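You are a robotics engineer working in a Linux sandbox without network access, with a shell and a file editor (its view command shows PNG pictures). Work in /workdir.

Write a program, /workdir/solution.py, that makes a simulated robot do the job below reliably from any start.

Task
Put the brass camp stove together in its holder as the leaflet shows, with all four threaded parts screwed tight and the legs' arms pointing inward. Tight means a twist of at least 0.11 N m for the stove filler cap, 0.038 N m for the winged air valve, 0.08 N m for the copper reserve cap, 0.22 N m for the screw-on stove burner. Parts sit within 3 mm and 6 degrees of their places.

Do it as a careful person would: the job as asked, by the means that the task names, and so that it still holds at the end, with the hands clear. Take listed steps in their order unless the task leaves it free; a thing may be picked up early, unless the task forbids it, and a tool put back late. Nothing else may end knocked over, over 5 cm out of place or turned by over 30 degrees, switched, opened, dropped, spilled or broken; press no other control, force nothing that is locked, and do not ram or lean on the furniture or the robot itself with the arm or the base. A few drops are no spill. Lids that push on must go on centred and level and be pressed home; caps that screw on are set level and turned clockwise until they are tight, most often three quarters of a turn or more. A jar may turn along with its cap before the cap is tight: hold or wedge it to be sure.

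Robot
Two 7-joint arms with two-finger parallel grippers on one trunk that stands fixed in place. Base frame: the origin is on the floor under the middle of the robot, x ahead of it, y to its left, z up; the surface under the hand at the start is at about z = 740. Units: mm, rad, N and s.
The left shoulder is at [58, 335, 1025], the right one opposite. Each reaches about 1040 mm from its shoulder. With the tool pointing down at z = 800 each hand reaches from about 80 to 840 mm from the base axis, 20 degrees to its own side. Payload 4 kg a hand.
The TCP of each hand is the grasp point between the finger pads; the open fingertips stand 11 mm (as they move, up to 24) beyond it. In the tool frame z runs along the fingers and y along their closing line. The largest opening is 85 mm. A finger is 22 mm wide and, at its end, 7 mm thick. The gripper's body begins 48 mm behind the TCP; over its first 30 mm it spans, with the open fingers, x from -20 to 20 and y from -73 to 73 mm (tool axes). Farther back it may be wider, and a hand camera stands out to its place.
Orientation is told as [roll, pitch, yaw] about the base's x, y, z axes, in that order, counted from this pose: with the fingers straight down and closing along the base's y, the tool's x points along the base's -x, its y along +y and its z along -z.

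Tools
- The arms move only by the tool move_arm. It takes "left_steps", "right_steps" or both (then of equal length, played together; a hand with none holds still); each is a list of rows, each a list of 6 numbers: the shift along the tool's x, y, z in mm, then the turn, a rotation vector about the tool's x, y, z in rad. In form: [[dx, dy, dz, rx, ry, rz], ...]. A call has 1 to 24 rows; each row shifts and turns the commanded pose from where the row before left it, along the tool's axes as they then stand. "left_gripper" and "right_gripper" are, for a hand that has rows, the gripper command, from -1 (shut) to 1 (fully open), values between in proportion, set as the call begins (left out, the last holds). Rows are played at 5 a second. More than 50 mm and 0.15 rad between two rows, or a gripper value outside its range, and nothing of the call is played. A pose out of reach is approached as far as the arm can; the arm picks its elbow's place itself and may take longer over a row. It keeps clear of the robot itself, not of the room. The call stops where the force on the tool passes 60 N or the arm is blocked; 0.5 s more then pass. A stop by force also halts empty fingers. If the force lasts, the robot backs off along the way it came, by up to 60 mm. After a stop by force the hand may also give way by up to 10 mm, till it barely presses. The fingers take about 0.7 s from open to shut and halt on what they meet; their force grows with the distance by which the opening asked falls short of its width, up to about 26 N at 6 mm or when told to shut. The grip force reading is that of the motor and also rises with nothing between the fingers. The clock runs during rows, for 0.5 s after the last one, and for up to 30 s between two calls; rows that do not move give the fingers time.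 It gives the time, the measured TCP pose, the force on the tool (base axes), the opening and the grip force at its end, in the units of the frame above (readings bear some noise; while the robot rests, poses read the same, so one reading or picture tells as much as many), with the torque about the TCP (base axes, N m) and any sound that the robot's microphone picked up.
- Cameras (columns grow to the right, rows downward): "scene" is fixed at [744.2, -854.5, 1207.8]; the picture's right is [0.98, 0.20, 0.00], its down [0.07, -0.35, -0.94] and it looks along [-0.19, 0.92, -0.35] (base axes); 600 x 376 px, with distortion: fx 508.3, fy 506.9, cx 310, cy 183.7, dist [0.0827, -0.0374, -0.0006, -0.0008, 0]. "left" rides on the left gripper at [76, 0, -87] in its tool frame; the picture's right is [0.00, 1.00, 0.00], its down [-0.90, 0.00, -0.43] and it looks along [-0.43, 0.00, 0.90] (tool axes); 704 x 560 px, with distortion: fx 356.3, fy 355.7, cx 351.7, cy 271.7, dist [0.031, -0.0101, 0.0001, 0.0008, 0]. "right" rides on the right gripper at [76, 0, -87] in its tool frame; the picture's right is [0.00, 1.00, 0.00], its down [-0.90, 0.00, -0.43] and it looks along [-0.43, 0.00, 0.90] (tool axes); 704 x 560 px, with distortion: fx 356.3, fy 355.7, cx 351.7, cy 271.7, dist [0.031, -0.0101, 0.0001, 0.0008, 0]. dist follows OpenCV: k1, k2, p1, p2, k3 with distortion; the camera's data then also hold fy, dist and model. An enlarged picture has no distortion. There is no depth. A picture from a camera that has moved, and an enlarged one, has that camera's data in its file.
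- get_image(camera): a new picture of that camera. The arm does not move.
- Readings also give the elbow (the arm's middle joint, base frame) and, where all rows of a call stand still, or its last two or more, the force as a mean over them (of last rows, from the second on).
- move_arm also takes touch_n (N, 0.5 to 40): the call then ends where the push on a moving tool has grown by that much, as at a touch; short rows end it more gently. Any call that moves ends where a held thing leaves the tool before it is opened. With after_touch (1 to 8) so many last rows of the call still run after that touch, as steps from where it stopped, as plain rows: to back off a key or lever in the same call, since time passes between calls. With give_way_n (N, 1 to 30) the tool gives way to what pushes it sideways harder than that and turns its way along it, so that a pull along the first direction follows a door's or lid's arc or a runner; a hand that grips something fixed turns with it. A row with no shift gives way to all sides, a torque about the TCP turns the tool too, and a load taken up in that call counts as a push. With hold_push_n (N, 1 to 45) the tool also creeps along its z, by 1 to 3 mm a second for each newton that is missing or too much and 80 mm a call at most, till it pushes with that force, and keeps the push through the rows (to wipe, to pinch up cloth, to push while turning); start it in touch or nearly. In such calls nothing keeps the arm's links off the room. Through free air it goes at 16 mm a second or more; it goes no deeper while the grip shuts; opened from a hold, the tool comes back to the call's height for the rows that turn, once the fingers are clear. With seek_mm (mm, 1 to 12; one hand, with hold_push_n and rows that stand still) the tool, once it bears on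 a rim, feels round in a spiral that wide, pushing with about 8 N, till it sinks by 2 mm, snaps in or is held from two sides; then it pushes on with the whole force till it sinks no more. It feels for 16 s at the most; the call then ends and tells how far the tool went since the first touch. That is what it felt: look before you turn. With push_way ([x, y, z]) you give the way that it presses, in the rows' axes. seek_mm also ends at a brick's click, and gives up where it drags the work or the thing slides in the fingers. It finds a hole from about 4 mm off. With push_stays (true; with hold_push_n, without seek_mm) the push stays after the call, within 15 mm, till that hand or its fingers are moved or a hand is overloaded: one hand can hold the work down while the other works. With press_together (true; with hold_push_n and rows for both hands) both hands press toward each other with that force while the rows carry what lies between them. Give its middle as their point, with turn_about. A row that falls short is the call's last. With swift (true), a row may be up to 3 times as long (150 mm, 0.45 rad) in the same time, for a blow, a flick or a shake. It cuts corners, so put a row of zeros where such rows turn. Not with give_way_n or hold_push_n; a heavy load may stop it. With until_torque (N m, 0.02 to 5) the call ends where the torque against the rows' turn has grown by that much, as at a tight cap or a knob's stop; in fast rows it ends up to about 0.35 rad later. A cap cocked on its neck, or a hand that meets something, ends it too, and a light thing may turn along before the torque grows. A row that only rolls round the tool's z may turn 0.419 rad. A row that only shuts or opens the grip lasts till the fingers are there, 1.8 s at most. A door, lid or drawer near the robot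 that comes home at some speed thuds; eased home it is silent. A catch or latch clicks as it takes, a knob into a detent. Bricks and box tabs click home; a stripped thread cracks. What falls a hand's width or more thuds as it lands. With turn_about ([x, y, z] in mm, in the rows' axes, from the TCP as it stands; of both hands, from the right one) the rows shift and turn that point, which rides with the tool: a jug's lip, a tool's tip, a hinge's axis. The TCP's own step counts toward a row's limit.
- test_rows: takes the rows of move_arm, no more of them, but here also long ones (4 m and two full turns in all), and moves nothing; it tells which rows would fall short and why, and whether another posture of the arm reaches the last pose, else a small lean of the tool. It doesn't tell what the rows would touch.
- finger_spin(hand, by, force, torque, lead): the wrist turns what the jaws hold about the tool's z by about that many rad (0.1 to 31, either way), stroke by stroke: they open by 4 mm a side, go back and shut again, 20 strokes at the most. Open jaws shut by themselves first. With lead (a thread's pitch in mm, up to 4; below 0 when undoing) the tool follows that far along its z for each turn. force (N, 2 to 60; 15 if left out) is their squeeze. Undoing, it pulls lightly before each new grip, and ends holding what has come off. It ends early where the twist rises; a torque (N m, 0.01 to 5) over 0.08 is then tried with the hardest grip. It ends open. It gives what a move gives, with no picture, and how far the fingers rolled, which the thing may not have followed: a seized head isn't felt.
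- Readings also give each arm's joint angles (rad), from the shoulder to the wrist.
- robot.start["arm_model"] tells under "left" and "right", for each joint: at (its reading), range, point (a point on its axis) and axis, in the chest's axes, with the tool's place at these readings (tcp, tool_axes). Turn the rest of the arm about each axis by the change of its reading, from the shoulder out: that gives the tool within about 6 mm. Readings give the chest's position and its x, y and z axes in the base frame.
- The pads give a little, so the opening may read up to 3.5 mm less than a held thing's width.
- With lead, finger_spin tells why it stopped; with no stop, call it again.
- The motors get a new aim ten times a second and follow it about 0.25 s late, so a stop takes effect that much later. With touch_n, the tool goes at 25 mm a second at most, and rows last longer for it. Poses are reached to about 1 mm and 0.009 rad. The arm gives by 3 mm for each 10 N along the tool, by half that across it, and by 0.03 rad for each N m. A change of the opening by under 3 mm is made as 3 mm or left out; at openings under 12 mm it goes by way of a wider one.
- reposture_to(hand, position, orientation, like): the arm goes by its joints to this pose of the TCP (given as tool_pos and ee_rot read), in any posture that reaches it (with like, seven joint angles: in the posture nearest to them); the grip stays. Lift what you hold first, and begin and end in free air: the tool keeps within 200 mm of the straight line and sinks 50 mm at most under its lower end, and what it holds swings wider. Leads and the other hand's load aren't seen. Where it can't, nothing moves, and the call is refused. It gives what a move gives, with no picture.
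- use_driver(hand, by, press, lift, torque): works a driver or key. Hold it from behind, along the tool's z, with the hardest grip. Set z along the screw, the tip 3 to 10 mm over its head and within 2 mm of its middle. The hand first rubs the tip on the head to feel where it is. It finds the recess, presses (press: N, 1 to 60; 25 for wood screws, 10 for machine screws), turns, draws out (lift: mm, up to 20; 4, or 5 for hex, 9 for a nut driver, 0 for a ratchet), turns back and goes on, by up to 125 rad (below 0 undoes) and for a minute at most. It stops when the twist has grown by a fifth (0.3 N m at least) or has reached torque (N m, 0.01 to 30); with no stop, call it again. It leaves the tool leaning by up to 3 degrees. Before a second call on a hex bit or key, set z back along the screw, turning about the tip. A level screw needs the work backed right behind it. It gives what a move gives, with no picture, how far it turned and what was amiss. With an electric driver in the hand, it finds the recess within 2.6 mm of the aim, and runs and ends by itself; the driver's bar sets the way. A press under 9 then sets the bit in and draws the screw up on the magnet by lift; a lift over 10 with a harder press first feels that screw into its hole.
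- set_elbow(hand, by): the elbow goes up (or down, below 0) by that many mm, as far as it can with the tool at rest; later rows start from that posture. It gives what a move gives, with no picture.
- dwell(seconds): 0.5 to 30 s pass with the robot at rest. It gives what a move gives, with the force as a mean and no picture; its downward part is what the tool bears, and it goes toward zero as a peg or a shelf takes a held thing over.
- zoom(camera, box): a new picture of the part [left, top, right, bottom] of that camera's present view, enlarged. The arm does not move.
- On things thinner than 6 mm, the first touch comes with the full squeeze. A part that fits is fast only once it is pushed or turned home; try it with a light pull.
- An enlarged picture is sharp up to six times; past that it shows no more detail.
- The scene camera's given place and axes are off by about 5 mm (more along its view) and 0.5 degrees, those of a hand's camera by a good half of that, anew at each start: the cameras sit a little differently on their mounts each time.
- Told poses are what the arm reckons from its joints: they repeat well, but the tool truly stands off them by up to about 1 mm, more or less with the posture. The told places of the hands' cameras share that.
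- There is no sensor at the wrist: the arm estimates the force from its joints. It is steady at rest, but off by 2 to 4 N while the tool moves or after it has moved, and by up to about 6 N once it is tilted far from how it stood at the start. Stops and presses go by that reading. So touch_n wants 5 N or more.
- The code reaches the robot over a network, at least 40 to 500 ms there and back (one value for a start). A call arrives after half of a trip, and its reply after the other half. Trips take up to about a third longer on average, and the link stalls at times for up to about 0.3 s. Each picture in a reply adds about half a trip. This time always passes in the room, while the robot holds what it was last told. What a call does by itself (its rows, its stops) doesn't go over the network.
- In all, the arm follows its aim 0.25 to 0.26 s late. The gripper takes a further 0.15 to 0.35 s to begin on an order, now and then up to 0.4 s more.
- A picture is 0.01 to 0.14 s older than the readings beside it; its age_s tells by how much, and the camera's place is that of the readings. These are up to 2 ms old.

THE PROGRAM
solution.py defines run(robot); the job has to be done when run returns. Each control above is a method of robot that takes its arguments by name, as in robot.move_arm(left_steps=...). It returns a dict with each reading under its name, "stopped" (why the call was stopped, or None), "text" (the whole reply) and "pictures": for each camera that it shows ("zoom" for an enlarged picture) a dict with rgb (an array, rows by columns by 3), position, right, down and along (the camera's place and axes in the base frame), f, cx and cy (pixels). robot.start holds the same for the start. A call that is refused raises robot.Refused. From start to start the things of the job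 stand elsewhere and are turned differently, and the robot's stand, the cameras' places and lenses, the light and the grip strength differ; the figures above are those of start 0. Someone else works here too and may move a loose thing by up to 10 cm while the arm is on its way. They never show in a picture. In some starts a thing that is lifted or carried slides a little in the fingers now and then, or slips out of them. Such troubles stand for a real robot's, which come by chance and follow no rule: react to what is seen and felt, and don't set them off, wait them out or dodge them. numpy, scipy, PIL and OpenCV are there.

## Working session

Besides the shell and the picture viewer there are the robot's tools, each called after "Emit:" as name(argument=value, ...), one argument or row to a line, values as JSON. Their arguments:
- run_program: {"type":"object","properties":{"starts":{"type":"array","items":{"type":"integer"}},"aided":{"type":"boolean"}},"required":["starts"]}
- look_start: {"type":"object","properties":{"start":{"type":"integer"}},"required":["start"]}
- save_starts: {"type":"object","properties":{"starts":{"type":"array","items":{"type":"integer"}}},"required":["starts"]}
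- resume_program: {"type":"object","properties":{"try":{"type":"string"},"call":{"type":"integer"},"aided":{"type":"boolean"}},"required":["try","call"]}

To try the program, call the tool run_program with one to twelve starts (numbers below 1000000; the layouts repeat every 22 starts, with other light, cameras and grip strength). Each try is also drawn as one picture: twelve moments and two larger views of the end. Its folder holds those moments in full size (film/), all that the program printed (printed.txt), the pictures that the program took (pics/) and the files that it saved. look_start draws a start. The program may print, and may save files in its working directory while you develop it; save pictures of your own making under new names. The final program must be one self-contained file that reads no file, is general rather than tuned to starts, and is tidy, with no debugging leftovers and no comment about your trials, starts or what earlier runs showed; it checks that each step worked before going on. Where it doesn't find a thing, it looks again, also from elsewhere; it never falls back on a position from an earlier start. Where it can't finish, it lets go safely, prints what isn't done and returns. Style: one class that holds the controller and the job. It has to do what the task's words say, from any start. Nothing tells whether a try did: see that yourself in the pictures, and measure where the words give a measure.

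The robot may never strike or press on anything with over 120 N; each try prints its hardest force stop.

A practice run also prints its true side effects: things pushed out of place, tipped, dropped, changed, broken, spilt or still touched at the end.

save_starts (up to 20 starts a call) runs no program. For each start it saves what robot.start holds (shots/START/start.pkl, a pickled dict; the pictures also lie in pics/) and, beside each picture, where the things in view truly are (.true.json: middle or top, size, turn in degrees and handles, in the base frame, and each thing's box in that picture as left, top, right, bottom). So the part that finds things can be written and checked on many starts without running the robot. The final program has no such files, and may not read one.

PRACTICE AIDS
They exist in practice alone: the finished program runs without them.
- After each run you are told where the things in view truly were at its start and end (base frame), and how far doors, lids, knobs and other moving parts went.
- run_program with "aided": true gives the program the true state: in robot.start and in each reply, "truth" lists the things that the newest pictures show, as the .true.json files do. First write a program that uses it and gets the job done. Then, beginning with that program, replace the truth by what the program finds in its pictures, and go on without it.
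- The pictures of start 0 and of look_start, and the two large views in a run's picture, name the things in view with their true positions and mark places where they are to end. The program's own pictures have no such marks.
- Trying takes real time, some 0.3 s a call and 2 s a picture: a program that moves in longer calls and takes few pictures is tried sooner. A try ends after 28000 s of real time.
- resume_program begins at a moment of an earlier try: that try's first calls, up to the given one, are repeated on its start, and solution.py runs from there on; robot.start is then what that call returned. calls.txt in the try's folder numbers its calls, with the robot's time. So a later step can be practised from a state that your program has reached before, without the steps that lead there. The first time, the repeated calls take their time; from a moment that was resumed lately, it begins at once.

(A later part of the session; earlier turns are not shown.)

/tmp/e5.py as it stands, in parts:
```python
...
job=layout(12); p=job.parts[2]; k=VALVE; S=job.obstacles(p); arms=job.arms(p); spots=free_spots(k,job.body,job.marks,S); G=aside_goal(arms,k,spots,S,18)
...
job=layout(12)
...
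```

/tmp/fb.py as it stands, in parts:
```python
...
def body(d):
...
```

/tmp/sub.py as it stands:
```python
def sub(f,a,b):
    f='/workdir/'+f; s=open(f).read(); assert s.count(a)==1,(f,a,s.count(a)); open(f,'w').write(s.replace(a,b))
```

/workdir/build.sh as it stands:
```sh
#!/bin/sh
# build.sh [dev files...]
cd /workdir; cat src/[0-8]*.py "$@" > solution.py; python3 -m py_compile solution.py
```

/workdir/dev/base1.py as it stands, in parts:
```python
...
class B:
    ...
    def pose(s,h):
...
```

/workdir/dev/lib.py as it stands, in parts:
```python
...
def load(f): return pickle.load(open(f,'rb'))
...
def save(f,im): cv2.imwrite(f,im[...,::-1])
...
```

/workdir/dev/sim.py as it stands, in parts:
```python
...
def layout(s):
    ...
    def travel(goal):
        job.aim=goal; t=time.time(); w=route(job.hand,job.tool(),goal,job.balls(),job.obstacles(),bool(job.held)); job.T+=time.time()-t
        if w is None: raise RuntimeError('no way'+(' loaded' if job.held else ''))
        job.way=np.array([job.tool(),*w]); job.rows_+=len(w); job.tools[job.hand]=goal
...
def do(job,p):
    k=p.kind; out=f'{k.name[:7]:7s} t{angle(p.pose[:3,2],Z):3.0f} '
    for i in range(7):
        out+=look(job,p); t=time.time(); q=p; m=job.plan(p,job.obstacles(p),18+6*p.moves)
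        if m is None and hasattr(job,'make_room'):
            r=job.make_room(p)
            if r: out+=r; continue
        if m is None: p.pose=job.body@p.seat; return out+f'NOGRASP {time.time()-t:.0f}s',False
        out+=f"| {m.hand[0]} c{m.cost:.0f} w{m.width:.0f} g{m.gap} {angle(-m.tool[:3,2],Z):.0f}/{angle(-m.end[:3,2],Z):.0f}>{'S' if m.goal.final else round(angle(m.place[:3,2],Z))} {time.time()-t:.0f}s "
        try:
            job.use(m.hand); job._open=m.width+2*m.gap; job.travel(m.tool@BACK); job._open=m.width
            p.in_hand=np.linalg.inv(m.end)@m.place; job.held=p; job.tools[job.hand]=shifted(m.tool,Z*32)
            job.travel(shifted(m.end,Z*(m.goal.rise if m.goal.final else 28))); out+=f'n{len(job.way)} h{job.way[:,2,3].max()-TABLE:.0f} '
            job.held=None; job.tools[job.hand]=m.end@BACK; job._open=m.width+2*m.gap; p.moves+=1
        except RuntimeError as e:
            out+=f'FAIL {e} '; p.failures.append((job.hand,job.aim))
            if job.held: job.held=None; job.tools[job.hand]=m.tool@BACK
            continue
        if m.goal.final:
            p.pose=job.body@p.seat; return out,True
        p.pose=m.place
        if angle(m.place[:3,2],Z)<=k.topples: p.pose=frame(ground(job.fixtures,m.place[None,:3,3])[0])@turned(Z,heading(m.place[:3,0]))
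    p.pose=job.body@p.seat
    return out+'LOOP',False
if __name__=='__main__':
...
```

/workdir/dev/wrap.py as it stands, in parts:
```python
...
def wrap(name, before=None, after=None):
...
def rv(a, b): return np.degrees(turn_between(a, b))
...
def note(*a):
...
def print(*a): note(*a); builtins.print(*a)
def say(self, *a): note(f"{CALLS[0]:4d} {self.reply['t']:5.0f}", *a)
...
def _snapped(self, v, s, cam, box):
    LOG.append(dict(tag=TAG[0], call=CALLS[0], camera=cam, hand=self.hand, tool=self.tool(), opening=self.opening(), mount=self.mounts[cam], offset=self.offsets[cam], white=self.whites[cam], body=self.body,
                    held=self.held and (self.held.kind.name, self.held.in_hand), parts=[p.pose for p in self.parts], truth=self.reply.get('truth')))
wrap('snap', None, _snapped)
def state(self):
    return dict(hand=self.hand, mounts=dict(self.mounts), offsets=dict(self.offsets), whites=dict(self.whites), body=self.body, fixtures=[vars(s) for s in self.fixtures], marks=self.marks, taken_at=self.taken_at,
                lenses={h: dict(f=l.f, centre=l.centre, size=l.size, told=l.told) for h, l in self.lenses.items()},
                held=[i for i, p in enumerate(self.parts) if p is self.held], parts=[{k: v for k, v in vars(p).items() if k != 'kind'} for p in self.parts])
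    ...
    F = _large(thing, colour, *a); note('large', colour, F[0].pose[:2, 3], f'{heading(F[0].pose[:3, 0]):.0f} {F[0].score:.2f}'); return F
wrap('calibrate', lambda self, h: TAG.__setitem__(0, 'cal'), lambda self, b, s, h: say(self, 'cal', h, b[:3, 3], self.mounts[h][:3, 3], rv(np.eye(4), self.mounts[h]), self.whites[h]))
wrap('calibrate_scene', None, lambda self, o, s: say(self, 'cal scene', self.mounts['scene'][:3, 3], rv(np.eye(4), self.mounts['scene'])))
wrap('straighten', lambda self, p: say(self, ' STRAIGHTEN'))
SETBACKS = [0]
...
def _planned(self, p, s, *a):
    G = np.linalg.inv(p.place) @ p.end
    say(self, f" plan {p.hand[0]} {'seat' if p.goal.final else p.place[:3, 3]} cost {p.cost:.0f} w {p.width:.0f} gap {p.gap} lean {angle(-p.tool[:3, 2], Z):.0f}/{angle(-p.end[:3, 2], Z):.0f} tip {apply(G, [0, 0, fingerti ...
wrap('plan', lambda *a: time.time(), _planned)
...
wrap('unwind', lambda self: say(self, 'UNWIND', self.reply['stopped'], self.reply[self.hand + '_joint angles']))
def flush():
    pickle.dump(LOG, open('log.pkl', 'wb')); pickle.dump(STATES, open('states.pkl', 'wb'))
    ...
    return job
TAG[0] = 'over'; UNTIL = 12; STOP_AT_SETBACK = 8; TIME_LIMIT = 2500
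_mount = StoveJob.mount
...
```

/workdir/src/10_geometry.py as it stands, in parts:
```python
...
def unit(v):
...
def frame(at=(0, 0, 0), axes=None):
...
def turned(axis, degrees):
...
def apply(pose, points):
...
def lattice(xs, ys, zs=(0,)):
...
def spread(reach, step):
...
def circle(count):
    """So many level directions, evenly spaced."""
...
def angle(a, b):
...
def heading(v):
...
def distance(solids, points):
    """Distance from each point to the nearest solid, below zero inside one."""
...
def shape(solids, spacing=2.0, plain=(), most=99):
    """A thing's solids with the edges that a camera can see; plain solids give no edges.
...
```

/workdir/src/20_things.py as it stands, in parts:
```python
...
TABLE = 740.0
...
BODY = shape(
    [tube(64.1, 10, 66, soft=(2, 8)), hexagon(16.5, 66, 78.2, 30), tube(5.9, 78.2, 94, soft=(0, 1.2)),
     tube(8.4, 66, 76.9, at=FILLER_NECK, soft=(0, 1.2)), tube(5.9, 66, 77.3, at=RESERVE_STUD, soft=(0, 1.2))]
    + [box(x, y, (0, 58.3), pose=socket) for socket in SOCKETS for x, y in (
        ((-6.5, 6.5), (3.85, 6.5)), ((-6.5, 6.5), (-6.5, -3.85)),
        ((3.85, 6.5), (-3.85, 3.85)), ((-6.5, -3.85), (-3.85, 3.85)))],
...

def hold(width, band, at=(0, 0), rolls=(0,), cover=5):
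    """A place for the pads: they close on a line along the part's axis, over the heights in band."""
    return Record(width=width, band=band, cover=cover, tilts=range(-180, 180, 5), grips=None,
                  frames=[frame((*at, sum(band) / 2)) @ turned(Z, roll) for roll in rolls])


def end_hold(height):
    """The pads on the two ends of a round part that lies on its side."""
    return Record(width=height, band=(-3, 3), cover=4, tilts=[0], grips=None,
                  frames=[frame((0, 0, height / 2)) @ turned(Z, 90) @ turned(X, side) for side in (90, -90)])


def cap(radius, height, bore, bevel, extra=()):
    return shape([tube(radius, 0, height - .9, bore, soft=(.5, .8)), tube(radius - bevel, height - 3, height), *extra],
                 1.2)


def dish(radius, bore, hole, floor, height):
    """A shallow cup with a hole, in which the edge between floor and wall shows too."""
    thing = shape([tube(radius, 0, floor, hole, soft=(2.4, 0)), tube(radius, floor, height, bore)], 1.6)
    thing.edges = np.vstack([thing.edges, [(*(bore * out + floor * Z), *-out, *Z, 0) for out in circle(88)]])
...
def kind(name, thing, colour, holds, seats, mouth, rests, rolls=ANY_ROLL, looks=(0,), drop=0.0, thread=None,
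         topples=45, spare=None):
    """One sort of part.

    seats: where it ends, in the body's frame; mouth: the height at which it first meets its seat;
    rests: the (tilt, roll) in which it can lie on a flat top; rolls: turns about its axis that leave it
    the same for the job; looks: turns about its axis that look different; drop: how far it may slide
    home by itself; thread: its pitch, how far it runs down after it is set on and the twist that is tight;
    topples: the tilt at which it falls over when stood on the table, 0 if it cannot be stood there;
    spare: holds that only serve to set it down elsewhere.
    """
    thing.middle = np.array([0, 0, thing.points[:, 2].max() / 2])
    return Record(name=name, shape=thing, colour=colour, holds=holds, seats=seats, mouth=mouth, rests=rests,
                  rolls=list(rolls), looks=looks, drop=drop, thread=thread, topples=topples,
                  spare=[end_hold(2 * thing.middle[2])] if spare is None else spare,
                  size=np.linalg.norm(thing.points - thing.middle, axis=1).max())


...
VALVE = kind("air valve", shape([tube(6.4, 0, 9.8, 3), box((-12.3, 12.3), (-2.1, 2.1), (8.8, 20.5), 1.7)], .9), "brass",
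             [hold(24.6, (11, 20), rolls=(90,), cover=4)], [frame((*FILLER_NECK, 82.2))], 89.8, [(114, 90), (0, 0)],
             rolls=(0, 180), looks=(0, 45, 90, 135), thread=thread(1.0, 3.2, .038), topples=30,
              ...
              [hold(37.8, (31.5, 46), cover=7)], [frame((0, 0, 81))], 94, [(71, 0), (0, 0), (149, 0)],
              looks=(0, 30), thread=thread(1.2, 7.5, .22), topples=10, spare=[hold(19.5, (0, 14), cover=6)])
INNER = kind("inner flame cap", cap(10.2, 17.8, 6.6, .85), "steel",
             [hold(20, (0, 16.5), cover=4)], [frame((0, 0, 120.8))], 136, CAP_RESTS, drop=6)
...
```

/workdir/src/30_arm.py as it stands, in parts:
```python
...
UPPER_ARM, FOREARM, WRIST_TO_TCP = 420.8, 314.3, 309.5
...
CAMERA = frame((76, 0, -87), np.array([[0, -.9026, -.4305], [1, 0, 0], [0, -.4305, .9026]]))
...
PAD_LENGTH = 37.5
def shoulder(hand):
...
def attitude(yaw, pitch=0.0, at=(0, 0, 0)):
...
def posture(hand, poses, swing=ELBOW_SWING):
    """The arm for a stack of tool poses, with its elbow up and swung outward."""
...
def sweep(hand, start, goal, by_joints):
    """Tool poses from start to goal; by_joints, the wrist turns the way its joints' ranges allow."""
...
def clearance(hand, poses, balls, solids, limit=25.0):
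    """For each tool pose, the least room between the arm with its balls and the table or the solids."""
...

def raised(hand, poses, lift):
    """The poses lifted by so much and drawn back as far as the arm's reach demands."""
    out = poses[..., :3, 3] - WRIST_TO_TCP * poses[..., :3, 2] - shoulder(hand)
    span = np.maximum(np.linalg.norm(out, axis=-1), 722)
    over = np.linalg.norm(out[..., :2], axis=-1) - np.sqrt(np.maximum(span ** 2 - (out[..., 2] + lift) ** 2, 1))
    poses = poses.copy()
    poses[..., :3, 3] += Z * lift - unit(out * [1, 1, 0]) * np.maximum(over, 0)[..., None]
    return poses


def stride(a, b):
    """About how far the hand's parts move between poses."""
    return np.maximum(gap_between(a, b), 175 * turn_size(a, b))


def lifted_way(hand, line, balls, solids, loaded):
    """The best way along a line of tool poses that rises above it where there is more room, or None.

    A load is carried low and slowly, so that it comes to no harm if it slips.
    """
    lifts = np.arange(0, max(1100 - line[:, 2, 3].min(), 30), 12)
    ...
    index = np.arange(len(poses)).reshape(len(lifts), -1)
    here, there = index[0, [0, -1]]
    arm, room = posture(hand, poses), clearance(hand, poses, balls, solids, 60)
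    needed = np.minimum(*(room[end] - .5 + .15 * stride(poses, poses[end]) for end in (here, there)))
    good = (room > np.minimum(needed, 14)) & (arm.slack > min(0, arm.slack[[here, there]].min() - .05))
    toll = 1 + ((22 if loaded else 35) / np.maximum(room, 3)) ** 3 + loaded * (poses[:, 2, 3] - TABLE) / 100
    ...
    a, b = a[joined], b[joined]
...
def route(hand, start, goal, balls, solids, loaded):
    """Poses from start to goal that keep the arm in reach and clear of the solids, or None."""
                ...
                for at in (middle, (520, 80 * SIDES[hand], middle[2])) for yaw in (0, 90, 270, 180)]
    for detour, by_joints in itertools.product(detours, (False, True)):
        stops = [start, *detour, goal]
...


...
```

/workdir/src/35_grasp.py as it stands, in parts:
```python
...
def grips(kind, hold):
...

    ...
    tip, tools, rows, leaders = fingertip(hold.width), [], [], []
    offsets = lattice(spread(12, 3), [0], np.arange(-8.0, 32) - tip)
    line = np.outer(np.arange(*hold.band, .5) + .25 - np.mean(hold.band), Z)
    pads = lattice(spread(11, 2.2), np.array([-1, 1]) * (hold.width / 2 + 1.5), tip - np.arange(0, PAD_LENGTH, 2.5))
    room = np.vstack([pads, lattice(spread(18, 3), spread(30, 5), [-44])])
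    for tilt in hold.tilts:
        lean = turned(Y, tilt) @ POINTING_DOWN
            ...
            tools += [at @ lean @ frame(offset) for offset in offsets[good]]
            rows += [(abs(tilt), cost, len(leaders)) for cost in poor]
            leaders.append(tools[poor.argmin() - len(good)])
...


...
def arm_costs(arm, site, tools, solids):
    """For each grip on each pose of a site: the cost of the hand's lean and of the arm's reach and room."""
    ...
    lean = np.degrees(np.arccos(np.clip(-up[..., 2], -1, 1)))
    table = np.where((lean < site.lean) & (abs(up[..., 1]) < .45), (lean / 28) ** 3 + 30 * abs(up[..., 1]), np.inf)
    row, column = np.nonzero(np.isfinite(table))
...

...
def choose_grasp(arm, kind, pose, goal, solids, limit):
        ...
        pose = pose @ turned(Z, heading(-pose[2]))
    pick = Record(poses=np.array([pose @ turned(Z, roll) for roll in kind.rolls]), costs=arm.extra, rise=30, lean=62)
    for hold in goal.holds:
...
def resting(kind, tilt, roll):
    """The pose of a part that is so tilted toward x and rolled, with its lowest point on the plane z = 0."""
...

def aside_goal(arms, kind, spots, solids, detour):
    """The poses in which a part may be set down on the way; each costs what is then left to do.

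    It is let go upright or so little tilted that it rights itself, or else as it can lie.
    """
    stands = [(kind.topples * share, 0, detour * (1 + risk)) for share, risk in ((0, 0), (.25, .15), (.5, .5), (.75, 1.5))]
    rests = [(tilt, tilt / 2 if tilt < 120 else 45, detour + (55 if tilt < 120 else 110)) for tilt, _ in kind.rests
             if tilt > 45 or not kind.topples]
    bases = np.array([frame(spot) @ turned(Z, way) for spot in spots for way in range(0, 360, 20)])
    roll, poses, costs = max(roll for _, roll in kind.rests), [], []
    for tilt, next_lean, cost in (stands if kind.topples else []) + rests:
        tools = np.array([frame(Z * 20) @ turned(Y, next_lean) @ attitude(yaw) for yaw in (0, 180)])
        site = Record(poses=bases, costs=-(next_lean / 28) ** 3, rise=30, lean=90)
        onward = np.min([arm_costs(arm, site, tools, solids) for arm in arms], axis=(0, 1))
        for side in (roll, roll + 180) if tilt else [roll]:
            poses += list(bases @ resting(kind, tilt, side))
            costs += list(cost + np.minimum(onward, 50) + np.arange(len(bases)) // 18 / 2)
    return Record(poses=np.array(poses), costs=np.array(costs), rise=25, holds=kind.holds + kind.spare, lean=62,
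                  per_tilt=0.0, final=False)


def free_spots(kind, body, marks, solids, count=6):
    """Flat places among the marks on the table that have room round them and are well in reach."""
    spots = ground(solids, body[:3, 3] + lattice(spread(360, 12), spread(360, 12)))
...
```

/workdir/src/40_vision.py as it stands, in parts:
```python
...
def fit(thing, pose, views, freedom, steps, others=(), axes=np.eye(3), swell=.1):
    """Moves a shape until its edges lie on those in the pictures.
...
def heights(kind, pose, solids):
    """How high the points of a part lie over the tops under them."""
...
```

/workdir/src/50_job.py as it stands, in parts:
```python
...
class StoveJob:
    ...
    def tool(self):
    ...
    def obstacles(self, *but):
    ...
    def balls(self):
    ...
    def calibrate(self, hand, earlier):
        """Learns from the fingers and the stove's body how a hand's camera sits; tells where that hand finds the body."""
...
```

```bash
cd /workdir; for r in 024_start3 024_start5 024_start6 024_start7 024_start8 024_start9 024_start12 024_start13 023_start1 022_start1; do echo "# $r"; awk '/== air valve/{p=1} /== spirit cup/{p=0} /until=|tight/{if(p&&seen)exit} p&&/ plan /{seen=1} p' runs/$r/log.txt | grep -E "plan|picked|held|found|WEAK|Setback|touch=5" | grep -v "no way to take" | cut -c11-125 | sed -e 's/  */ /g' -e 's/moved.*//' | head -12; done
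```

```text
# 024_start3
 found l [584.4 -98.2 762.4] tilt 113.6 
 plan r seat cost 119 w 25 gap 6 lean 49/65 tip [-0. 2. 6.5] 3s
 touch=5 [ 568.8 -116.8 775. ] F [-1. 0.4 5.2] Mz 0.08 gap 37.3 
 picked 24.8
 held [0. 1.1 1.4] [-0.3 3.7 0.1] 0.62 122
 touch=5 [538.1 1.6 857. ] F [0.1 1.8 1.7] Mz 0.19 gap 24.8 r6 the force on the tool ch
 WEAK r [534.3 28.2 835.8] tilt 55.6 misfit [ 5.3 3.8 55.6 0. ] [3, 0.26, 0.28, 0.79]
 found r [502.6 -23.3 760.8] tilt 177.4 
 found r [501.6 -22.3 759.7] tilt 177.7 
 found r [502.5 -23.2 761. ] tilt 178.5 
 found r [502.3 -23.7 761.1] tilt 179.1 
 found r [502.2 -23.5 760.9] tilt 178.9 
# 024_start5
 found r [ 360.4 -299.3 749.2] tilt 103.3 
 plan l [ 386. -161.7 762.3] cost 38 w 13 gap 6 lean 25/34 tip [-0. 2.4 -5.3] 7s
 picked 12.8
 held [-0.8 0.3 1.1] [ 0. -1.7 0.3] 0.66 124
 touch=5 [ 380.9 -154.8 782.5] F [-1.1 0.4 2.6] Mz 0.33 gap 12.8 r10 the force on the tool ch
 found l [ 385.6 -161.6 763.2] tilt 114.0 
 plan r seat cost 157 w 25 gap 6 lean 24/90 tip [-0. -2. 6.5] 6s
 touch=5 [ 376.9 -149.4 777.4] F [ 0.1 -0.7 0.1] Mz 0.24 gap 36.4 r8 the force on the tool ch
 picked 24.8
th the air valve: no clear way.
 touch=5 [ 376.9 -148.6 778.2] F [-0.4 -1. -0.9] Mz 0.2 gap 24.8 r11 the force on the tool ch
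 found r [ 387. -160.7 762.4] tilt 114.1 
# 024_start6
 found l [553.3 -47.1 750.3] tilt 114.5 
 plan l [563.2 -87.6 750.3] cost 16 w 25 gap 6 lean 1/1 tip [ 0. 2.7 16.8] 2s
 touch=5 [567.3 -44.1 763.6] F [0.5 1.1 1.7] Mz -0.01 gap 36.7 r8 the force on the tool ch
 picked 24.8
 held [0.2 0.2 1.9] [ 0.1 -1.5 0. ] 0.78 176
 touch=5 [548.7 -87.9 764.9] F [-0.3 1.4 1.9] Mz -0.02 gap 24.8 r12 the force on the tool ch
 found l [564.3 -87.6 750.8] tilt 114.7 
 plan l seat cost 111 w 25 gap 6 lean 50/65 tip [ 0. -2. 6.5] 3s
 touch=5 [539.4 -87.8 763.4] F [-3.1 2.7 -0.6] Mz -0.5 gap 36.7 r8 the force on the tool ch
 picked 24.8
 held [-1.7 0.3 1.7] [0. 0.4 0.4] 0.64 318
 touch=5 [557.2 81.7 854.8] F [-2.8 0.5 -1.1] Mz 0.25 gap 25.2 r5 the force on the tool ch
# 024_start7
 found r [ 701.9 -276. 751.9] tilt 115.0 
 plan r seat cost 114 w 25 gap 6 lean 50/65 tip [-0. -2. 6.5] 3s
 touch=5 [ 698. -249.5 764.7] F [-0.5 0.7 3.6] Mz 0.15 gap 37.6 r6 the force on the tool ch
 picked 25.2
 held [-6.4 -0.4 9. ] [-0. -6.6 0.2] 0.72 148
 touch=5 [674.6 -7.8 851.8] F [ 0.7 -2.9 -0.5] Mz 0.06 gap 25.2 r6 the force on the tool ch
 WEAK r [672.4 22.5 835.2] tilt 76.0 misfit [13.3 3.8 76. 0. ] [3, 0.24, 0.26, 0.62]
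 WEAK r [ 693.3 -149.7 741.6] tilt 73.0 
 found r [ 686.5 -132.9 749.6] tilt 111.6 
 plan r [596.9 -76.4 750.3] cost 17 w 13 gap 6 lean 3/1 tip [-0. 6.5 -2.6] 2s
 right=-1.0 [ 689.2 -128.7 768.9] F [0.5 0.8 0.7] Mz -0.05 gap 0.0 r1 the held thing left the 
th the air valve: the fingers did not close on it as they should.
# 024_start8
 found r [654.9 -65.4 762.5] tilt 113.9 
 plan r [ 561.5 -110.8 750.3] cost 15 w 25 gap 6 lean 1/1 tip [ 0. -1.8 16.3] 2s
 touch=5 [668.4 -62.3 775.3] F [0. 1.4 0.9] Mz 0.06 gap 36.0 r8 the force on the tool ch
 picked 24.8
 held [-1.2 0. -0.6] [-0. 1.3 0.1] 0.74 142
th the air valve: the hand has no room the way it holds it.
 touch=5 [669. -63.1 776.1] F [-0.7 1.8 -1. ] Mz 0.06 gap 24.8 r12 the force on the tool ch
 found r [655.7 -65.9 762.3] tilt 113.9 
 plan r [ 561.5 -110.8 750.3] cost 22 w 25 gap 6 lean 1/1 tip [ 0. -1.8 16.3] 2s
 touch=5 [669.4 -62.4 775.6] F [-0.7 0.1 4.1] Mz 0.1 gap 35.2 
 picked 24.8
 held [-0.7 0.1 0.4] [-0. 1.2 0.1] 0.77 142
# 024_start9
 found r [ 749.4 -238.8 750.7] tilt 115.2 
 plan r seat cost 137 w 25 gap 3 lean 35/80 tip [-0. -0.4 6.3] 4s
 touch=5 [ 730.4 -231.6 766.7] F [-0.6 -0.4 0.9] Mz 0.1 gap 30.4 r7 the force on the tool ch
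 picked 24.9
 held [-1.1 0.1 2. ] [-0. 3.5 0.9] 0.64 266
 touch=5 [645.5 34. 847.2] F [-2.5 -2.1 2.8] Mz -0.07 gap 24.9 
 found l [639. 60.8 832.8] tilt 4.7 misfit [0.6 2.3 4.7 0. ] [2, 0.5, 0.57, 0.96]
# 024_start12
 found r [ 527. -158.1 750.8] tilt 114.5 
 plan r [514.4 -50.5 750.3] cost 18 w 13 gap 6 lean 9/9 tip [ 0. -6.2 -3.4] 9s
 picked 12.9
 held [ 0.2 -0.8 -0.1] [ 0.1 1. -0.6] 0.73 132
 touch=5 [516.3 -51. 771.1] F [-0.2 0.6 2.4] Mz -0.01 gap 12.9 r10 the force on the tool ch
 found r [513.9 -52.6 750.8] tilt 113.7 
 plan r seat cost 129 w 25 gap 6 lean 34/80 tip [-0. -0.4 6.3] 3s
 touch=5 [495.1 -49.7 766.2] F [-1.1 1.3 3. ] Mz -0.15 gap 36.7 r8 the force on the tool ch
 picked 24.9
 held [-0.4 -0. 0.2] [-0.1 2.3 0.1] 0.69 138
 touch=5 [575.1 -32.7 850.4] F [-0.8 1. 3.6] Mz -0.05 gap 24.9 r6 the force on the tool ch
 touch=5 [575.7 -33.4 846.7] F [2.1 0.9 9.7] Mz -0.25 gap 24.9 
# 024_start13
 found r [ 516.9 -208.6 750.2] tilt 113.8 
 plan r seat cost 139 w 25 gap 6 lean 29/85 tip [0. 1.2 6.4] 5s
 touch=5 [ 500.2 -212.9 764.8] F [-0.5 -1.2 4.3] Mz 0.02 gap 37.2 
 picked 25.2
th the air valve: no clear way.
 touch=5 [ 499.6 -211.9 765.8] F [ 0.3 -0.3 0.5] Mz -0.05 gap 25.2 r9 the force on the tool ch
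 found r [ 516.8 -208.6 750.6] tilt 114.5 
 plan r seat cost 145 w 25 gap 6 lean 30/85 tip [0. 1.2 6.4] 7s
 touch=5 [ 499.9 -213.6 765.3] F [-0.2 -1.9 4.8] Mz -0.09 gap 35.2 
 picked 25.2
 held [ 1.1 -0.5 -1.2] [-0.1 -2.9 -0.4] 0.72 216
 touch=5 [526.6 5.6 849.1] F [ 1.9 -1.9 -1.1] Mz 0.36 gap 25.2 r4 the force on the tool ch
# 023_start1
# 022_start1awk: fatal: cannot open file `runs/023_start1/log.txt' for reading: No such file or directory
awk: fatal: cannot open file `runs/022_start1/log.txt' for reading: No such file or directory
```

```bash
cd /workdir; export OMP_NUM_THREADS=1 OPENBLAS_NUM_THREADS=1; cat > /tmp/p5.py <<'E'
exec(open('/tmp/sub.py').read())
f='src/35_grasp.py'
sub(f,'offsets = lattice(spread(12, 3), [0]','offsets = lattice(spread(12, 1.5 if hold.cover < 5 else 3), [0]')
sub(f,'costs=arm.extra, rise=30, lean=62)','costs=arm.extra, rise=30, lean=65)')
sub(f,'holds=kind.holds + kind.spare, lean=62,','holds=kind.holds + kind.spare, lean=75,')
sub('src/20_things.py','[(114, 90), (0, 0)],','[(114, 90), (0, 0), (180, 0)],')
E
python3 /tmp/p5.py; cat >> /tmp/e5.py <<'E'
print(posture(m.hand,np.array([a,b])).wrist_angles)
for bj in (0,1):
    L=sweep(m.hand,a,b,bj); A=posture(m.hand,L); print(bj,len(L),A.slack.min(),abs(np.diff(A.wrist_angles,axis=0)).max(),clearance(m.hand,L,job.balls(),job.obstacles(),60).round(), lifted_way(m.hand,L,job.balls(),job.obstacles(),False) is not None)
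print(route(m.hand,a,b,job.balls(),job.obstacles(),False) is not None)
E
python3 /tmp/e5.py
```

```text
{np.int64(0): np.float64(19.3), np.int64(8): np.float64(22.0), np.int64(15): np.float64(28.3), np.int64(114): np.float64(76.5), np.int64(180): np.float64(130.5), np.int64(22): np.float64(46.5), np.int64(23): np.float64(46.3)}
0 None
8 None
15 right 48.36748240750977 64.0 35.0 13.068197567662107 [ 0.   -3.49  6.68] [0.84 2.7  4.84] [0.44 0.54]
22 right 42.71176176812341 58.99999999999999 32.5 13.175607287034412 [ 0.   -1.93  4.03] [0.95 1.   4.95] [0.52 0.51]
[[ -0.38  -0.66  -0.64 417.22]
 [ -0.87   0.5    0.    86.4 ]
 [  0.32   0.56  -0.77 951.93]
 [  0.     0.     0.     1.  ]] [[ -0.73  -0.68  -0.   318.45]
 [ -0.68   0.73   0.    86.4 ]
 [ -0.     0.    -1.   921.52]
 [  0.     0.     0.     1.  ]] [25.   11.16] [0.16 0.65]
[[-0.08  1.81  1.51]
 [ 0.32  0.93  1.28]]
0 13 0.15924499993810515 0.08032204100228246 [55. 51. 46. 42. 38. 35. 30. 26. 24. 19. 15. 12. 11.] True
1 16 0.1592449999381056 0.07974669406329582 [55. 51. 47. 44. 41. 38. 35. 32. 29. 27. 25. 20. 16. 14. 12. 11.] True
True
```

```bash
cd /workdir; export OMP_NUM_THREADS=1 OPENBLAS_NUM_THREADS=1; cat > /tmp/p6.py <<'E'
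exec(open('/tmp/sub.py').read())
s=open('/workdir/src/35_grasp.py').read()
a=s.index('def aside_goal('); b=s.index('def free_spots(')
s=s[:a]+'''def aside_goal(arms, kind, spots, solids, detour):
    """The poses in which a part may be let go on the way; each costs what is then left to do.

    That is upright, or so little tilted and lifted that it still ends upright, or else as it can lie.
    """
    ways = [(kind.topples * share, drop, 0, detour * (1 + 2.5 * share ** 2 + drop / 12))
            for share in (0, .25, .5, .75) for drop in (0, 4) if kind.topples]
    ways += [(tilt, 0, min(tilt, 180 - tilt / 2) / 2, detour + (70 if tilt < 120 else 130))
             for tilt, _ in kind.rests if tilt > 45 or not kind.topples]
    bases = np.array([frame(spot) @ turned(Z, way) for spot in spots for way in range(0, 360, 20)])
    roll, poses, costs = max(roll for _, roll in kind.rests), [], []
    for tilt, drop, next_lean, cost in ways:
        tools = np.array([frame(Z * 20) @ turned(Y, next_lean) @ attitude(yaw) for yaw in (0, 180)])
        site = Record(poses=bases, costs=-(next_lean / 28) ** 3, rise=30, lean=90)
        onward = np.min([arm_costs(arm, site, tools, solids) for arm in arms], axis=(0, 1))
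        for side in (roll, roll + 180) if tilt else [roll]:
            poses += list(bases @ frame(Z * drop) @ resting(kind, tilt, side))
            costs += list(cost + np.minimum(onward, 50) + np.arange(len(bases)) // 18 / 2)
    return Record(poses=np.array(poses), costs=np.array(costs), rise=25, holds=kind.holds + kind.spare, lean=75,
                  per_tilt=0.0, final=False)


'''+s[b:]
open('/workdir/src/35_grasp.py','w').write(s)
sub('dev/sim.py',"        if w is None: raise","        if w is None: pickle.dump((job.hand,job.tool(),goal,job.balls(),[vars(s) for s in job.obstacles()],bool(job.held)),open(f'/tmp/fail{len(glob.glob(\"/tmp/fail*\"))}.pkl','wb'))\n        if w is None: raise")
sub('dev/sim.py',"else round(angle(m.place[:3,2],Z))}","else str(round(angle(m.place[:3,2],Z)))+'^'*int(heights(k,m.place,job.fixtures).min()>2)}")
sub('dev/sim.py',"return out+'LOOP',False","return out[:170]+'LOOP',False")
E
python3 /tmp/p6.py; rm -f /tmp/fail*; python3 dev/sim.py 12 & python3 dev/sim.py 11; wait; cat > /tmp/e6.py <<'E'
exec(open('/workdir/dev/lib.py').read()); np.set_printoptions(precision=2)
for f in sorted(glob.glob('/tmp/fail*'))[:int(sys.argv[1])]:
    h,a,b,B,S,l=load(f); S=[Record(**s) for s in S]; E=np.array([a,b]); A=posture(h,E)
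    print(f[5:-4],h[0],l,a[:3,3].round(),b[:3,3].round(),round(angle(-a[:3,2],Z)),round(angle(-b[:3,2],Z)),clearance(h,E,B,S),A.slack,A.wrist_angles.ravel())
E
python3 /tmp/e6.py 12
```

```text
11 air val t115 | r c131 w13 g3 5/4>114 13s n17 h129 | r c79 w25 g6 54/52>8^ 9s n46 h91 | r c14 w25 g6 0/0>S 0s n11 h157 
12 air val t114 | r c111 w13 g6 19/19>114 16s n40 h112 | r c79 w25 g6 59/48>8^ 9s n25 h90 | r c14 w25 g6 0/0>S 0s n10 h152 
11 burner  t 71 NOGRASP 9s
12 burner  t 73 | r c36 w38 g6 33/40>0 7s n11 h100 | r c16 w38 g6 0/0>S 0s n15 h187 
12 leg     t  0 | l c14 w6 g6 0/0>S 0s FAIL no way | l c19 w6 g6 0/0>S 0s n22 h257 
12 total 57s routes 4s rows 788
11 leg     t  0 | r c32 w6 g6 10/10>S 4s FAIL no way loaded | l c43 w6 g6 10/10>S 1s FAIL no way | l c39 w6 g6 10/10>S 1s FAIL no way | l c60 w6 g6 10/10>S 1s FAIL no way | l c64 w6 g6 10/10>S 1s FAIL no way | r c69 w6 g6 10/10>S 1s FAIL no way loaded | r c70 w6 g6 25/25>S 1s n44 h280 
11 leg     t  0 | r c14 w6 g6 0/0>S 0s FAIL no way | r c18 w6 g6 0/0>S 0s n11 h222 
11 leg     t  0 | r c14 w6 g6 0/0>S 0s FAIL no way | r c18 w6 g6 0/0>S 0s n20 h256 
11 total 69s routes 11s rows 840
fail0 l False [317. -56. 952.] [387.  13. 892.] 40 0 [25.   -2.41] [0.23 0.76] [ 0.78  1.62 -1.19  0.34  0.96 -0.26]
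fail1 r True [422.  12. 908.] [720.  -0. 942.] 10 10 [12.    4.15] [0.64 0.06] [-0.29  1.33  0.11 -0.24  1.51  2.86]
fail2 l False [ 420.  500. 1060.] [428.   5. 891.] 0 10 [25.   -3.34] [0.45 0.03] [0.23 1.39 2.29 0.27 1.27 2.89]
fail3 l False [421. -42. 979.] [428.   5. 891.] 20 10 [25.   -3.34] [0.26 0.7 ] [ 0.44  1.71  1.    0.27  1.27 -0.26]
fail4 l False [491.  80. 952.] [428.   5. 891.] 40 10 [25.   -3.34] [0.48 0.03] [-0.33  1.49  1.86  0.27  1.27  2.89]
fail5 l False [421. -42. 979.] [428.   5. 891.] 20 10 [25.   -3.34] [0.26 0.7 ] [ 0.44  1.71  1.    0.27  1.27 -0.26]
fail6 r True [422.  12. 908.] [720.  -0. 942.] 10 10 [12.    4.15] [0.64 0.06] [-0.29  1.33  0.11 -0.24  1.51  2.86]
fail7 r False [390.  49. 952.] [460. -21. 892.] 40 0 [25.   -2.41] [0.29 0.84] [-0.85  1.58  2.63 -0.33  1.04  1.62]
fail8 r False [400. -53. 952.] [499. -53. 892.] 40 0 [25.   -2.41] [0.51 0.87] [-1.29  0.96  1.11 -0.33  1.07  1.51]
```

```bash
cd /workdir; export OMP_NUM_THREADS=1 OPENBLAS_NUM_THREADS=1; cat > /tmp/p7.py <<'E'
exec(open('/tmp/sub.py').read())
f='src/35_grasp.py'
sub(f,'''    pads = lattice(spread(11, 2.2), np.array([-1, 1]) * (hold.width / 2 + 1.5), tip - np.arange(0, PAD_LENGTH, 2.5))
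    room = np.vstack([pads, lattice(spread(18, 3), spread(30, 5), [-44])])
''','''    fingers = lattice(spread(11, 2.2), np.array([-1, 1]) * (hold.width / 2 + 1.5), np.arange(tip, -44, -2.5))
    room = np.vstack([fingers, lattice(spread(18, 3), spread(30, 5), [-44])])
''')
f='src/30_arm.py'
sub(f,'def lifted_way(hand, line, balls, solids, loaded):','def lifted_way(hand, line, balls, solids, margin, loaded):')
sub(f,'- .5 + .15 * stride(poses, poses[end])','- .5 + margin / 90 * stride(poses, poses[end])')
sub(f,'np.minimum(needed, 14)','np.minimum(needed, margin)')
sub(f,'for detour, by_joints in itertools.product(detours, (False, True)):','for margin, detour, by_joints in itertools.product((14, 6), detours, (False, True)):')
sub(f,'lifted_way(hand, line, balls, solids, loaded)\n','lifted_way(hand, line, balls, solids, margin, loaded)\n')
E
python3 /tmp/p7.py; cat > dev/top.py <<'E'
def top(job,p=None,half=330,S=None,px=520):
    c=job.body[:3,3] if p is None or half>200 else p.pose[:3,3]; ax=np.linspace(half,-half,px); G=c*[1,1,0]+lattice(ax,ax); H=np.zeros(len(G)); S=S or job.obstacles(*([p] if p else []))
    for z in (2,7,13,18,24,34,50,70,100,140,200):
        H[distance(S,G+Z*(TABLE+z))<0]=z
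    im=cv2.applyColorMap((np.sqrt(H/200)*255).astype(np.uint8).reshape(px,px),cv2.COLORMAP_TURBO)[...,::-1].copy()
    if p is not None:
        for q in apply(p.pose,p.kind.shape.points): cv2.circle(im,(int((c[1]+half-q[1])/2/half*px),int((c[0]+half-q[0])/2/half*px)),1,(255,255,255),-1)
    return im
E
cat > /tmp/e7.py <<'E'
__name__='x'; exec(open('/workdir/dev/sim.py').read()); exec(open('/workdir/dev/top.py').read()); ims=[]
for s in (4,11):
    job=layout(s)
    for p in job.parts[:4]: p.pose=job.body@p.seat
    p=job.parts[4]; ims.append(top(job,p,150)); print(p.pose[:3,3],p.pose[:3,2]*100,job.body[:3,3])
save('/tmp/a.png',np.hstack(ims))
E
python3 /tmp/e7.py
```

```text
[ 905. -144.  752.] [ 13. -94.  32.] [672.  22. 749.]
[ 963. -162.  748.] [-47. -82.  33.] [671. -50. 749.]
```

View /tmp/a.png

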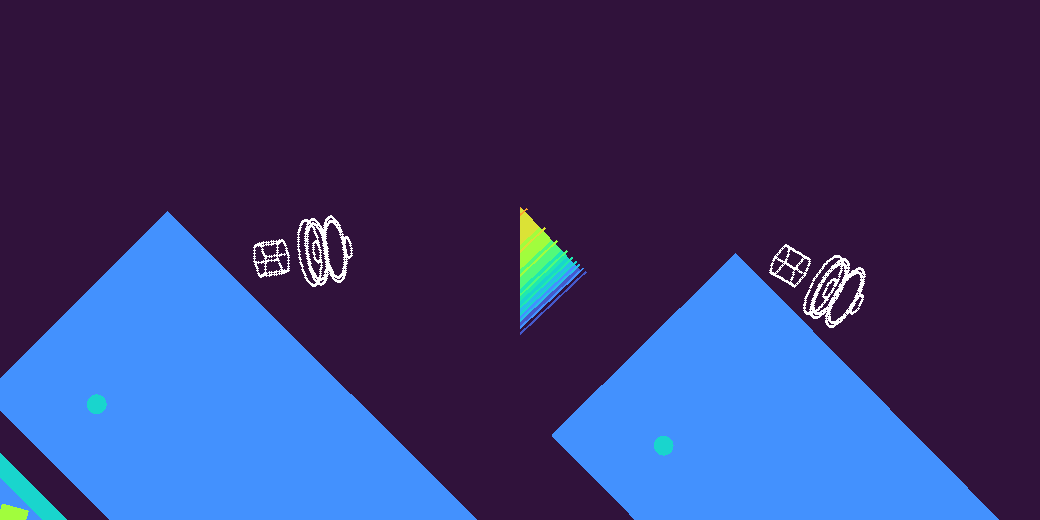

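```bash
cd /workdir; export OMP_NUM_THREADS=1 OPENBLAS_NUM_THREADS=1; cat > /tmp/p8.py <<'E'
exec(open('/tmp/sub.py').read())
f='src/20_things.py'
s=open('/workdir/'+f).read()
a=s.index('def hold('); b=s.index('def cap(')
s=s[:a]+'''def hold(width, band, at=(0, 0), rolls=(0,), cover=5):
    """A place for the pads: they close on a line along the part's axis, over the heights in band."""
    return Record(width=width, band=band, cover=cover, tilts=range(-180, 180, 5), cost=0, grips=None,
                  frames=[frame((*at, sum(band) / 2)) @ turned(Z, roll) for roll in rolls])


def end_hold(height):
    """The pads on the two ends of a round part that lies on its side."""
    return Record(width=height, band=(-3, 3), cover=4, tilts=[0], cost=0, grips=None,
                  frames=[frame((0, 0, height / 2)) @ turned(Z, 90) @ turned(X, side) for side in (90, -90)])


def slant_hold(width, band):
    """The pads on opposite rims of a round part, aslant: a last resort."""
    slant = heading((width, np.ptp(band)))
    return Record(width=np.hypot(width, np.ptp(band)) - .5, band=(-4, 4), cover=7, tilts=range(-180, 180, 10), cost=45,
                  grips=None, frames=[frame((0, 0, sum(band) / 2)) @ turned(X, side) for side in (slant, -slant)])


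'''+s[b:]
open('/workdir/'+f,'w').write(s)
sub(f,'''    thing.middle = np.array([0, 0, thing.points[:, 2].max() / 2])
''','''    thing.middle = np.array([0, 0, thing.points[:, 2].max() / 2])
    if spare is None:
        spare = [end_hold(2 * thing.middle[2]), slant_hold(holds[0].width, holds[0].band)]
''')
sub(f,'''topples=topples,
                  spare=[end_hold(2 * thing.middle[2])] if spare is None else spare,
''','''topples=topples, spare=spare,
''')
sub(f,'''topples=10, spare=[hold(19.5, (0, 14), cover=6)])''','''topples=10,
              spare=[hold(19.5, (0, 14), cover=6), slant_hold(37.8, (31, 46))])''')
f='src/35_grasp.py'
sub(f,'rows += [(abs(tilt), cost, len(leaders)) for cost in poor]','rows += [(abs(tilt), hold.cost + cost, len(leaders)) for cost in poor]')
sub(f,'(abs(up[..., 1]) < .45)','(abs(up[..., 1]) < .6)')
E
python3 /tmp/p8.py; rm -f /tmp/fail*; (timeout 560 python3 dev/sim.py 3 4 5 7 8 9 > /tmp/o1 2>&1 &) ; timeout 560 python3 dev/sim.py 14 13 11 2 6 1 > /tmp/o2 2>&1; sleep 15; cat /tmp/o1 /tmp/o2 | sed -e 's/| [lr] c[0-9]* w[0-9]* g6 0.0>S.*//' | grep -v total;  python3 /tmp/e6.py 12
```

```text
3 air val t114 | r c81 w25 g6 44/63>8^ 17s n45 h92 
3 burner  t 64 | l c66 w38 g6 27/52>2 18s n30 h186 
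4 air val t117 | r c111 w25 g6 2/1>114 7s n23 h84 | r c79 w25 g6 59/48>8^ 9s n25 h90 
4 burner  t 71 | r c65 w38 g6 30/60>0 6s n22 h99 | r c25 w38 g6 5/5>S 0s n16 h206 
4 outer f t  2 | l c17 w30 g6 2/0>S 1s FAIL no way | l c26 w30 g6 2/0>S 1s n13 h203 
5 air val t103 | r c122 w13 g6 19/9>114 13s n8 h83 | r c84 w25 g6 44/63>8^ 9s n16 h92 
5 burner  t 72 | r c77 w38 g6 25/45>5^ 13s FAIL no way | l c79 w38 g6 29/40>5^ 11s n28 h198 
7 reserve t  6 | r c46 w23 g6 46/29>11 11s n20 h99 
7 air val t108 | r c96 w25 g3 29/58>22^ 12s n21 h104 | r c22 w25 g6 5/5>S 0s n15 h166 
7 burner  t 71 | r c36 w38 g6 36/35>0 7s n13 h100 | l c32 w38 g6 5/5>S 0s n15 h189 
7 outer f t  4 | r c49 w30 g6 48/34>11 9s n29 h130 | l c27 w30 g6 5/5>S 1s n14 h200 
8 air val t114 | r c108 w25 g6 6/6>114 6s n14 h86 | r c79 w25 g6 59/48>8^ 8s n18 h78 
8 burner  t 73 | r c58 w38 g3 44/30>0 8s n24 h107 
9 air val t120 | r c96 w25 g3 55/50>15^ 10s n17 h89 
9 burner  t 73 | l c44 w38 g6 18/55>0 7s n12 h99 
14 reserve t 88 | r c75 w23 g6 3/51>34 15s n18 h122 
14 air val t111 | r c79 w25 g6 46/50>15^ 15s n45 h81 
14 burner  t 71 | r c37 w38 g6 36/35>0 10s n11 h100 
13 air val t109 | r c113 w13 g6 8/1>114 9s n12 h73 | r c80 w25 g6 54/52>8^ 9s n25 h87 
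13 burner  t 73 | r c66 w38 g6 29/68>2 6s n22 h109 
13 outer f t 27 | r c25 w30 g6 27/0>S 2s FAIL no way | r c29 w30 g6 27/0>S 2s n13 h207 
13 leg     t  0 
11 air val t115 | r c131 w13 g3 5/4>114 10s n17 h129 | r c79 w25 g6 54/52>8^ 9s n46 h91 
11 burner  t 71 | r c101 w40 g6 47/29>0 11s n24 h151 
2 air val t104 | r c109 w25 g6 7/4>114 7s n11 h77 | r c78 w25 g6 59/48>8^ 9s n23 h90 
6 air val t115 | l c107 w25 g6 2/1>114 7s n13 h70 | r c87 w25 g6 59/48>8^ 8s n17 h78 
6 burner  t109 | r c62 w38 g6 46/65>0 10s n26 h116 
1 reserve t 86 | r c50 w23 g6 36/39>11 10s n16 h84 
1 air val t114 | l c116 w13 g6 22/19>114 9s n21 h134 | r c105 w25 g3 39/60>15^ 9s n21 h82 
1 burner  t 72 | r c40 w38 g6 17/55>0 10s n12 h98 
1 outer f t 90 | r c40 w30 g6 35/44>11 9s n13 h84 
1 leg     t  0 
fail0 l False [714.  70. 897.] [749. 105. 816.] 20 2 [21.47 19.22] [0.42 0.04] [ 0.65  1.37  0.86  0.32  1.53 -0.95]
fail1 r False [ 614. -129.  839.] [548. -66. 818.] 40 27 [25.   20.87] [0.26 0.5 ] [ 0.26  1.71 -1.94 -0.95  1.03  2.42]
fail2 r False [245.  59. 979.] [ 420. -500. 1060.] 20 0 [25. 25.] [0.2  0.45] [-0.62  0.81 -1.38 -0.23  1.39 -2.29]
fail3 r False [568. -58. 850.] [608.   5. 820.] 40 25 [25.   23.98] [0.52 0.03] [ 0.61  0.72 -0.3   0.04  1.8  -2.85]
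fail4 l False [ 420.  500. 1060.] [311. 142. 922.] 0 0 [25.   11.16] [0.45 0.32] [0.23 1.39 2.29 0.32 0.9  1.38]
```

```bash
cd /workdir; export OMP_NUM_THREADS=1 OPENBLAS_NUM_THREADS=1; cat > /tmp/p9.py <<'E'
exec(open('/tmp/sub.py').read())
f='src/30_arm.py'
s=open('/workdir/'+f).read()
a=s.index('def raised('); b=s.index('def stride(')
s=s[:a]+'''def raised(hand, poses, lift):
    """The poses lifted by so much and moved toward or away from the shoulder as far as the arm's reach demands."""
    out = poses[..., :3, 3] - WRIST_TO_TCP * poses[..., :3, 2] - shoulder(hand)
    level, height = np.linalg.norm(out[..., :2], axis=-1), out[..., 2] + lift
    nearest = 65 + np.sqrt(np.maximum(FOREARM ** 2 - (405 - height) ** 2, 0))
    farthest = np.sqrt(np.maximum(725 ** 2 - height ** 2, 0))
    poses = poses.copy()
    poses[..., :3, 3] += Z * lift + unit(out * [1, 1, 0]) * (np.clip(level, nearest, farthest) - level)[..., None]
    return poses


'''+s[b:]
open('/workdir/'+f,'w').write(s)
sub(f,'''    here, there = index[0, [0, -1]]
''','''    here, there = index[0, [0, -1]]
    poses[[here, there]] = line[[0, -1]]
''')
E
python3 /tmp/p9.py; cat > /tmp/e8.py <<'E'
exec(open('/workdir/dev/lib.py').read()); np.set_printoptions(precision=2)
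P=np.array([attitude(0,0,(200,330,z)) for z in range(760,1140,40)]); R=raised('left',P,0); print(R[:,0,3],posture('left',R).slack)
for f in sorted(glob.glob('/tmp/fail*')):
    h,a,b,B,S,l=load(f); S=[Record(**s) for s in S]; t=time.time(); w=route(h,a,b,B,S,l); print(f,w and len(w),round(time.time()-t,1))
    if not w:
        L=sweep(h,a,b,True); A=posture(h,L); print(A.slack,A.wrist_angles[:,1],clearance(h,L,B,S).round())
E
python3 /tmp/e8.py
```

```text
[200.   200.   267.38 327.7  367.29 395.41 415.41 428.9  436.72 439.3 ] [-1.23 -1.06 -0.28  0.24  0.16  0.1   0.07  0.04  0.02  0.  ]
/tmp/fail0.pkl 20 0.2
/tmp/fail1.pkl 28 0.4
/tmp/fail2.pkl 17 0.1
/tmp/fail3.pkl 36 0.2
/tmp/fail4.pkl 13 0.1
```

```bash
cd /workdir; export OMP_NUM_THREADS=1 OPENBLAS_NUM_THREADS=1; cat > /tmp/p10.py <<'E'
exec(open('/tmp/sub.py').read())
sub('src/30_arm.py','nearest = 65 +','nearest = 72 +')
f='dev/wrap.py'
sub(f,"truth=self.reply.get('truth')))","joints=self.reply[self.hand + '_joint angles']))")
sub(f,"size=l.size, told=l.told)","size=l.size)")
sub(f,"lambda self, h: TAG.__setitem__(0, 'cal'), lambda self, b, s, h: say(self, 'cal', h, b[:3, 3], self.mounts[h][:3, 3], rv(np.eye(4), self.mounts[h]), self.whites[h]))","lambda self, h, e: TAG.__setitem__(0, 'cal'), lambda self, b, s, h, e: say(self, 'cal', h, b[:3, 3], (np.linalg.inv(CAMERA) @ self.mounts[h])[:3, 3], rv(CAMERA, self.mounts[h]), LASTSHARE))\nLASTSHARE = []\n_cal = calibrate\ndef calibrate(views, body, m):\n    out = _cal(views, body, m); LASTSHARE[:] = [round(fit(BODY, out[0], [v], (.01,) * 6, (.4,)).share, 2) for v in views]; return out")
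sub(f,"wrap('calibrate_scene', None, lambda self, o, s: say(self, 'cal scene', self.mounts['scene'][:3, 3], rv(np.eye(4), self.mounts['scene'])))\n","")
sub(f,"""    G = np.linalg.inv(p.place) @ p.end
""","""    if p is None: return say(self, ' no plan')
    G = np.linalg.inv(p.place) @ p.end
""")
sub(f,"else p.place[:3, 3]} cost","else p.place[:3, 3]} {angle(p.place[:3, 2], Z):.0f} cost")
sub(f,"hand=self.hand, mounts=","hand=self.hand, aim=self.aim, mounts=")
open('/workdir/dev/wrap.py','a').write('')
sub(f,"def flush():","""_route = route
def route(*a):
    w = _route(*a)
    if w is None: note('NO ROUTE', a[0], a[1][:3, 3], a[2][:3, 3], clearance(a[0], np.array(a[1:3]), a[3], a[4]), a[5])
    return w
def flush():""")
sub(f,"STOP_AT_SETBACK = 8; TIME_LIMIT = 2500","STOP_AT_SETBACK = 8; TIME_LIMIT = 3200")
E
python3 /tmp/p10.py; ./build.sh dev/wrap.py; rm -f /tmp/fail*; (nohup sh -c 'python3 dev/sim.py 2:1 3:1 4:1 5:1 6:1 7:1 8:1 9:1 11:1 12:1 13:1 14:1' > /tmp/s1 2>&1 &)
```

```text
(no output)
```

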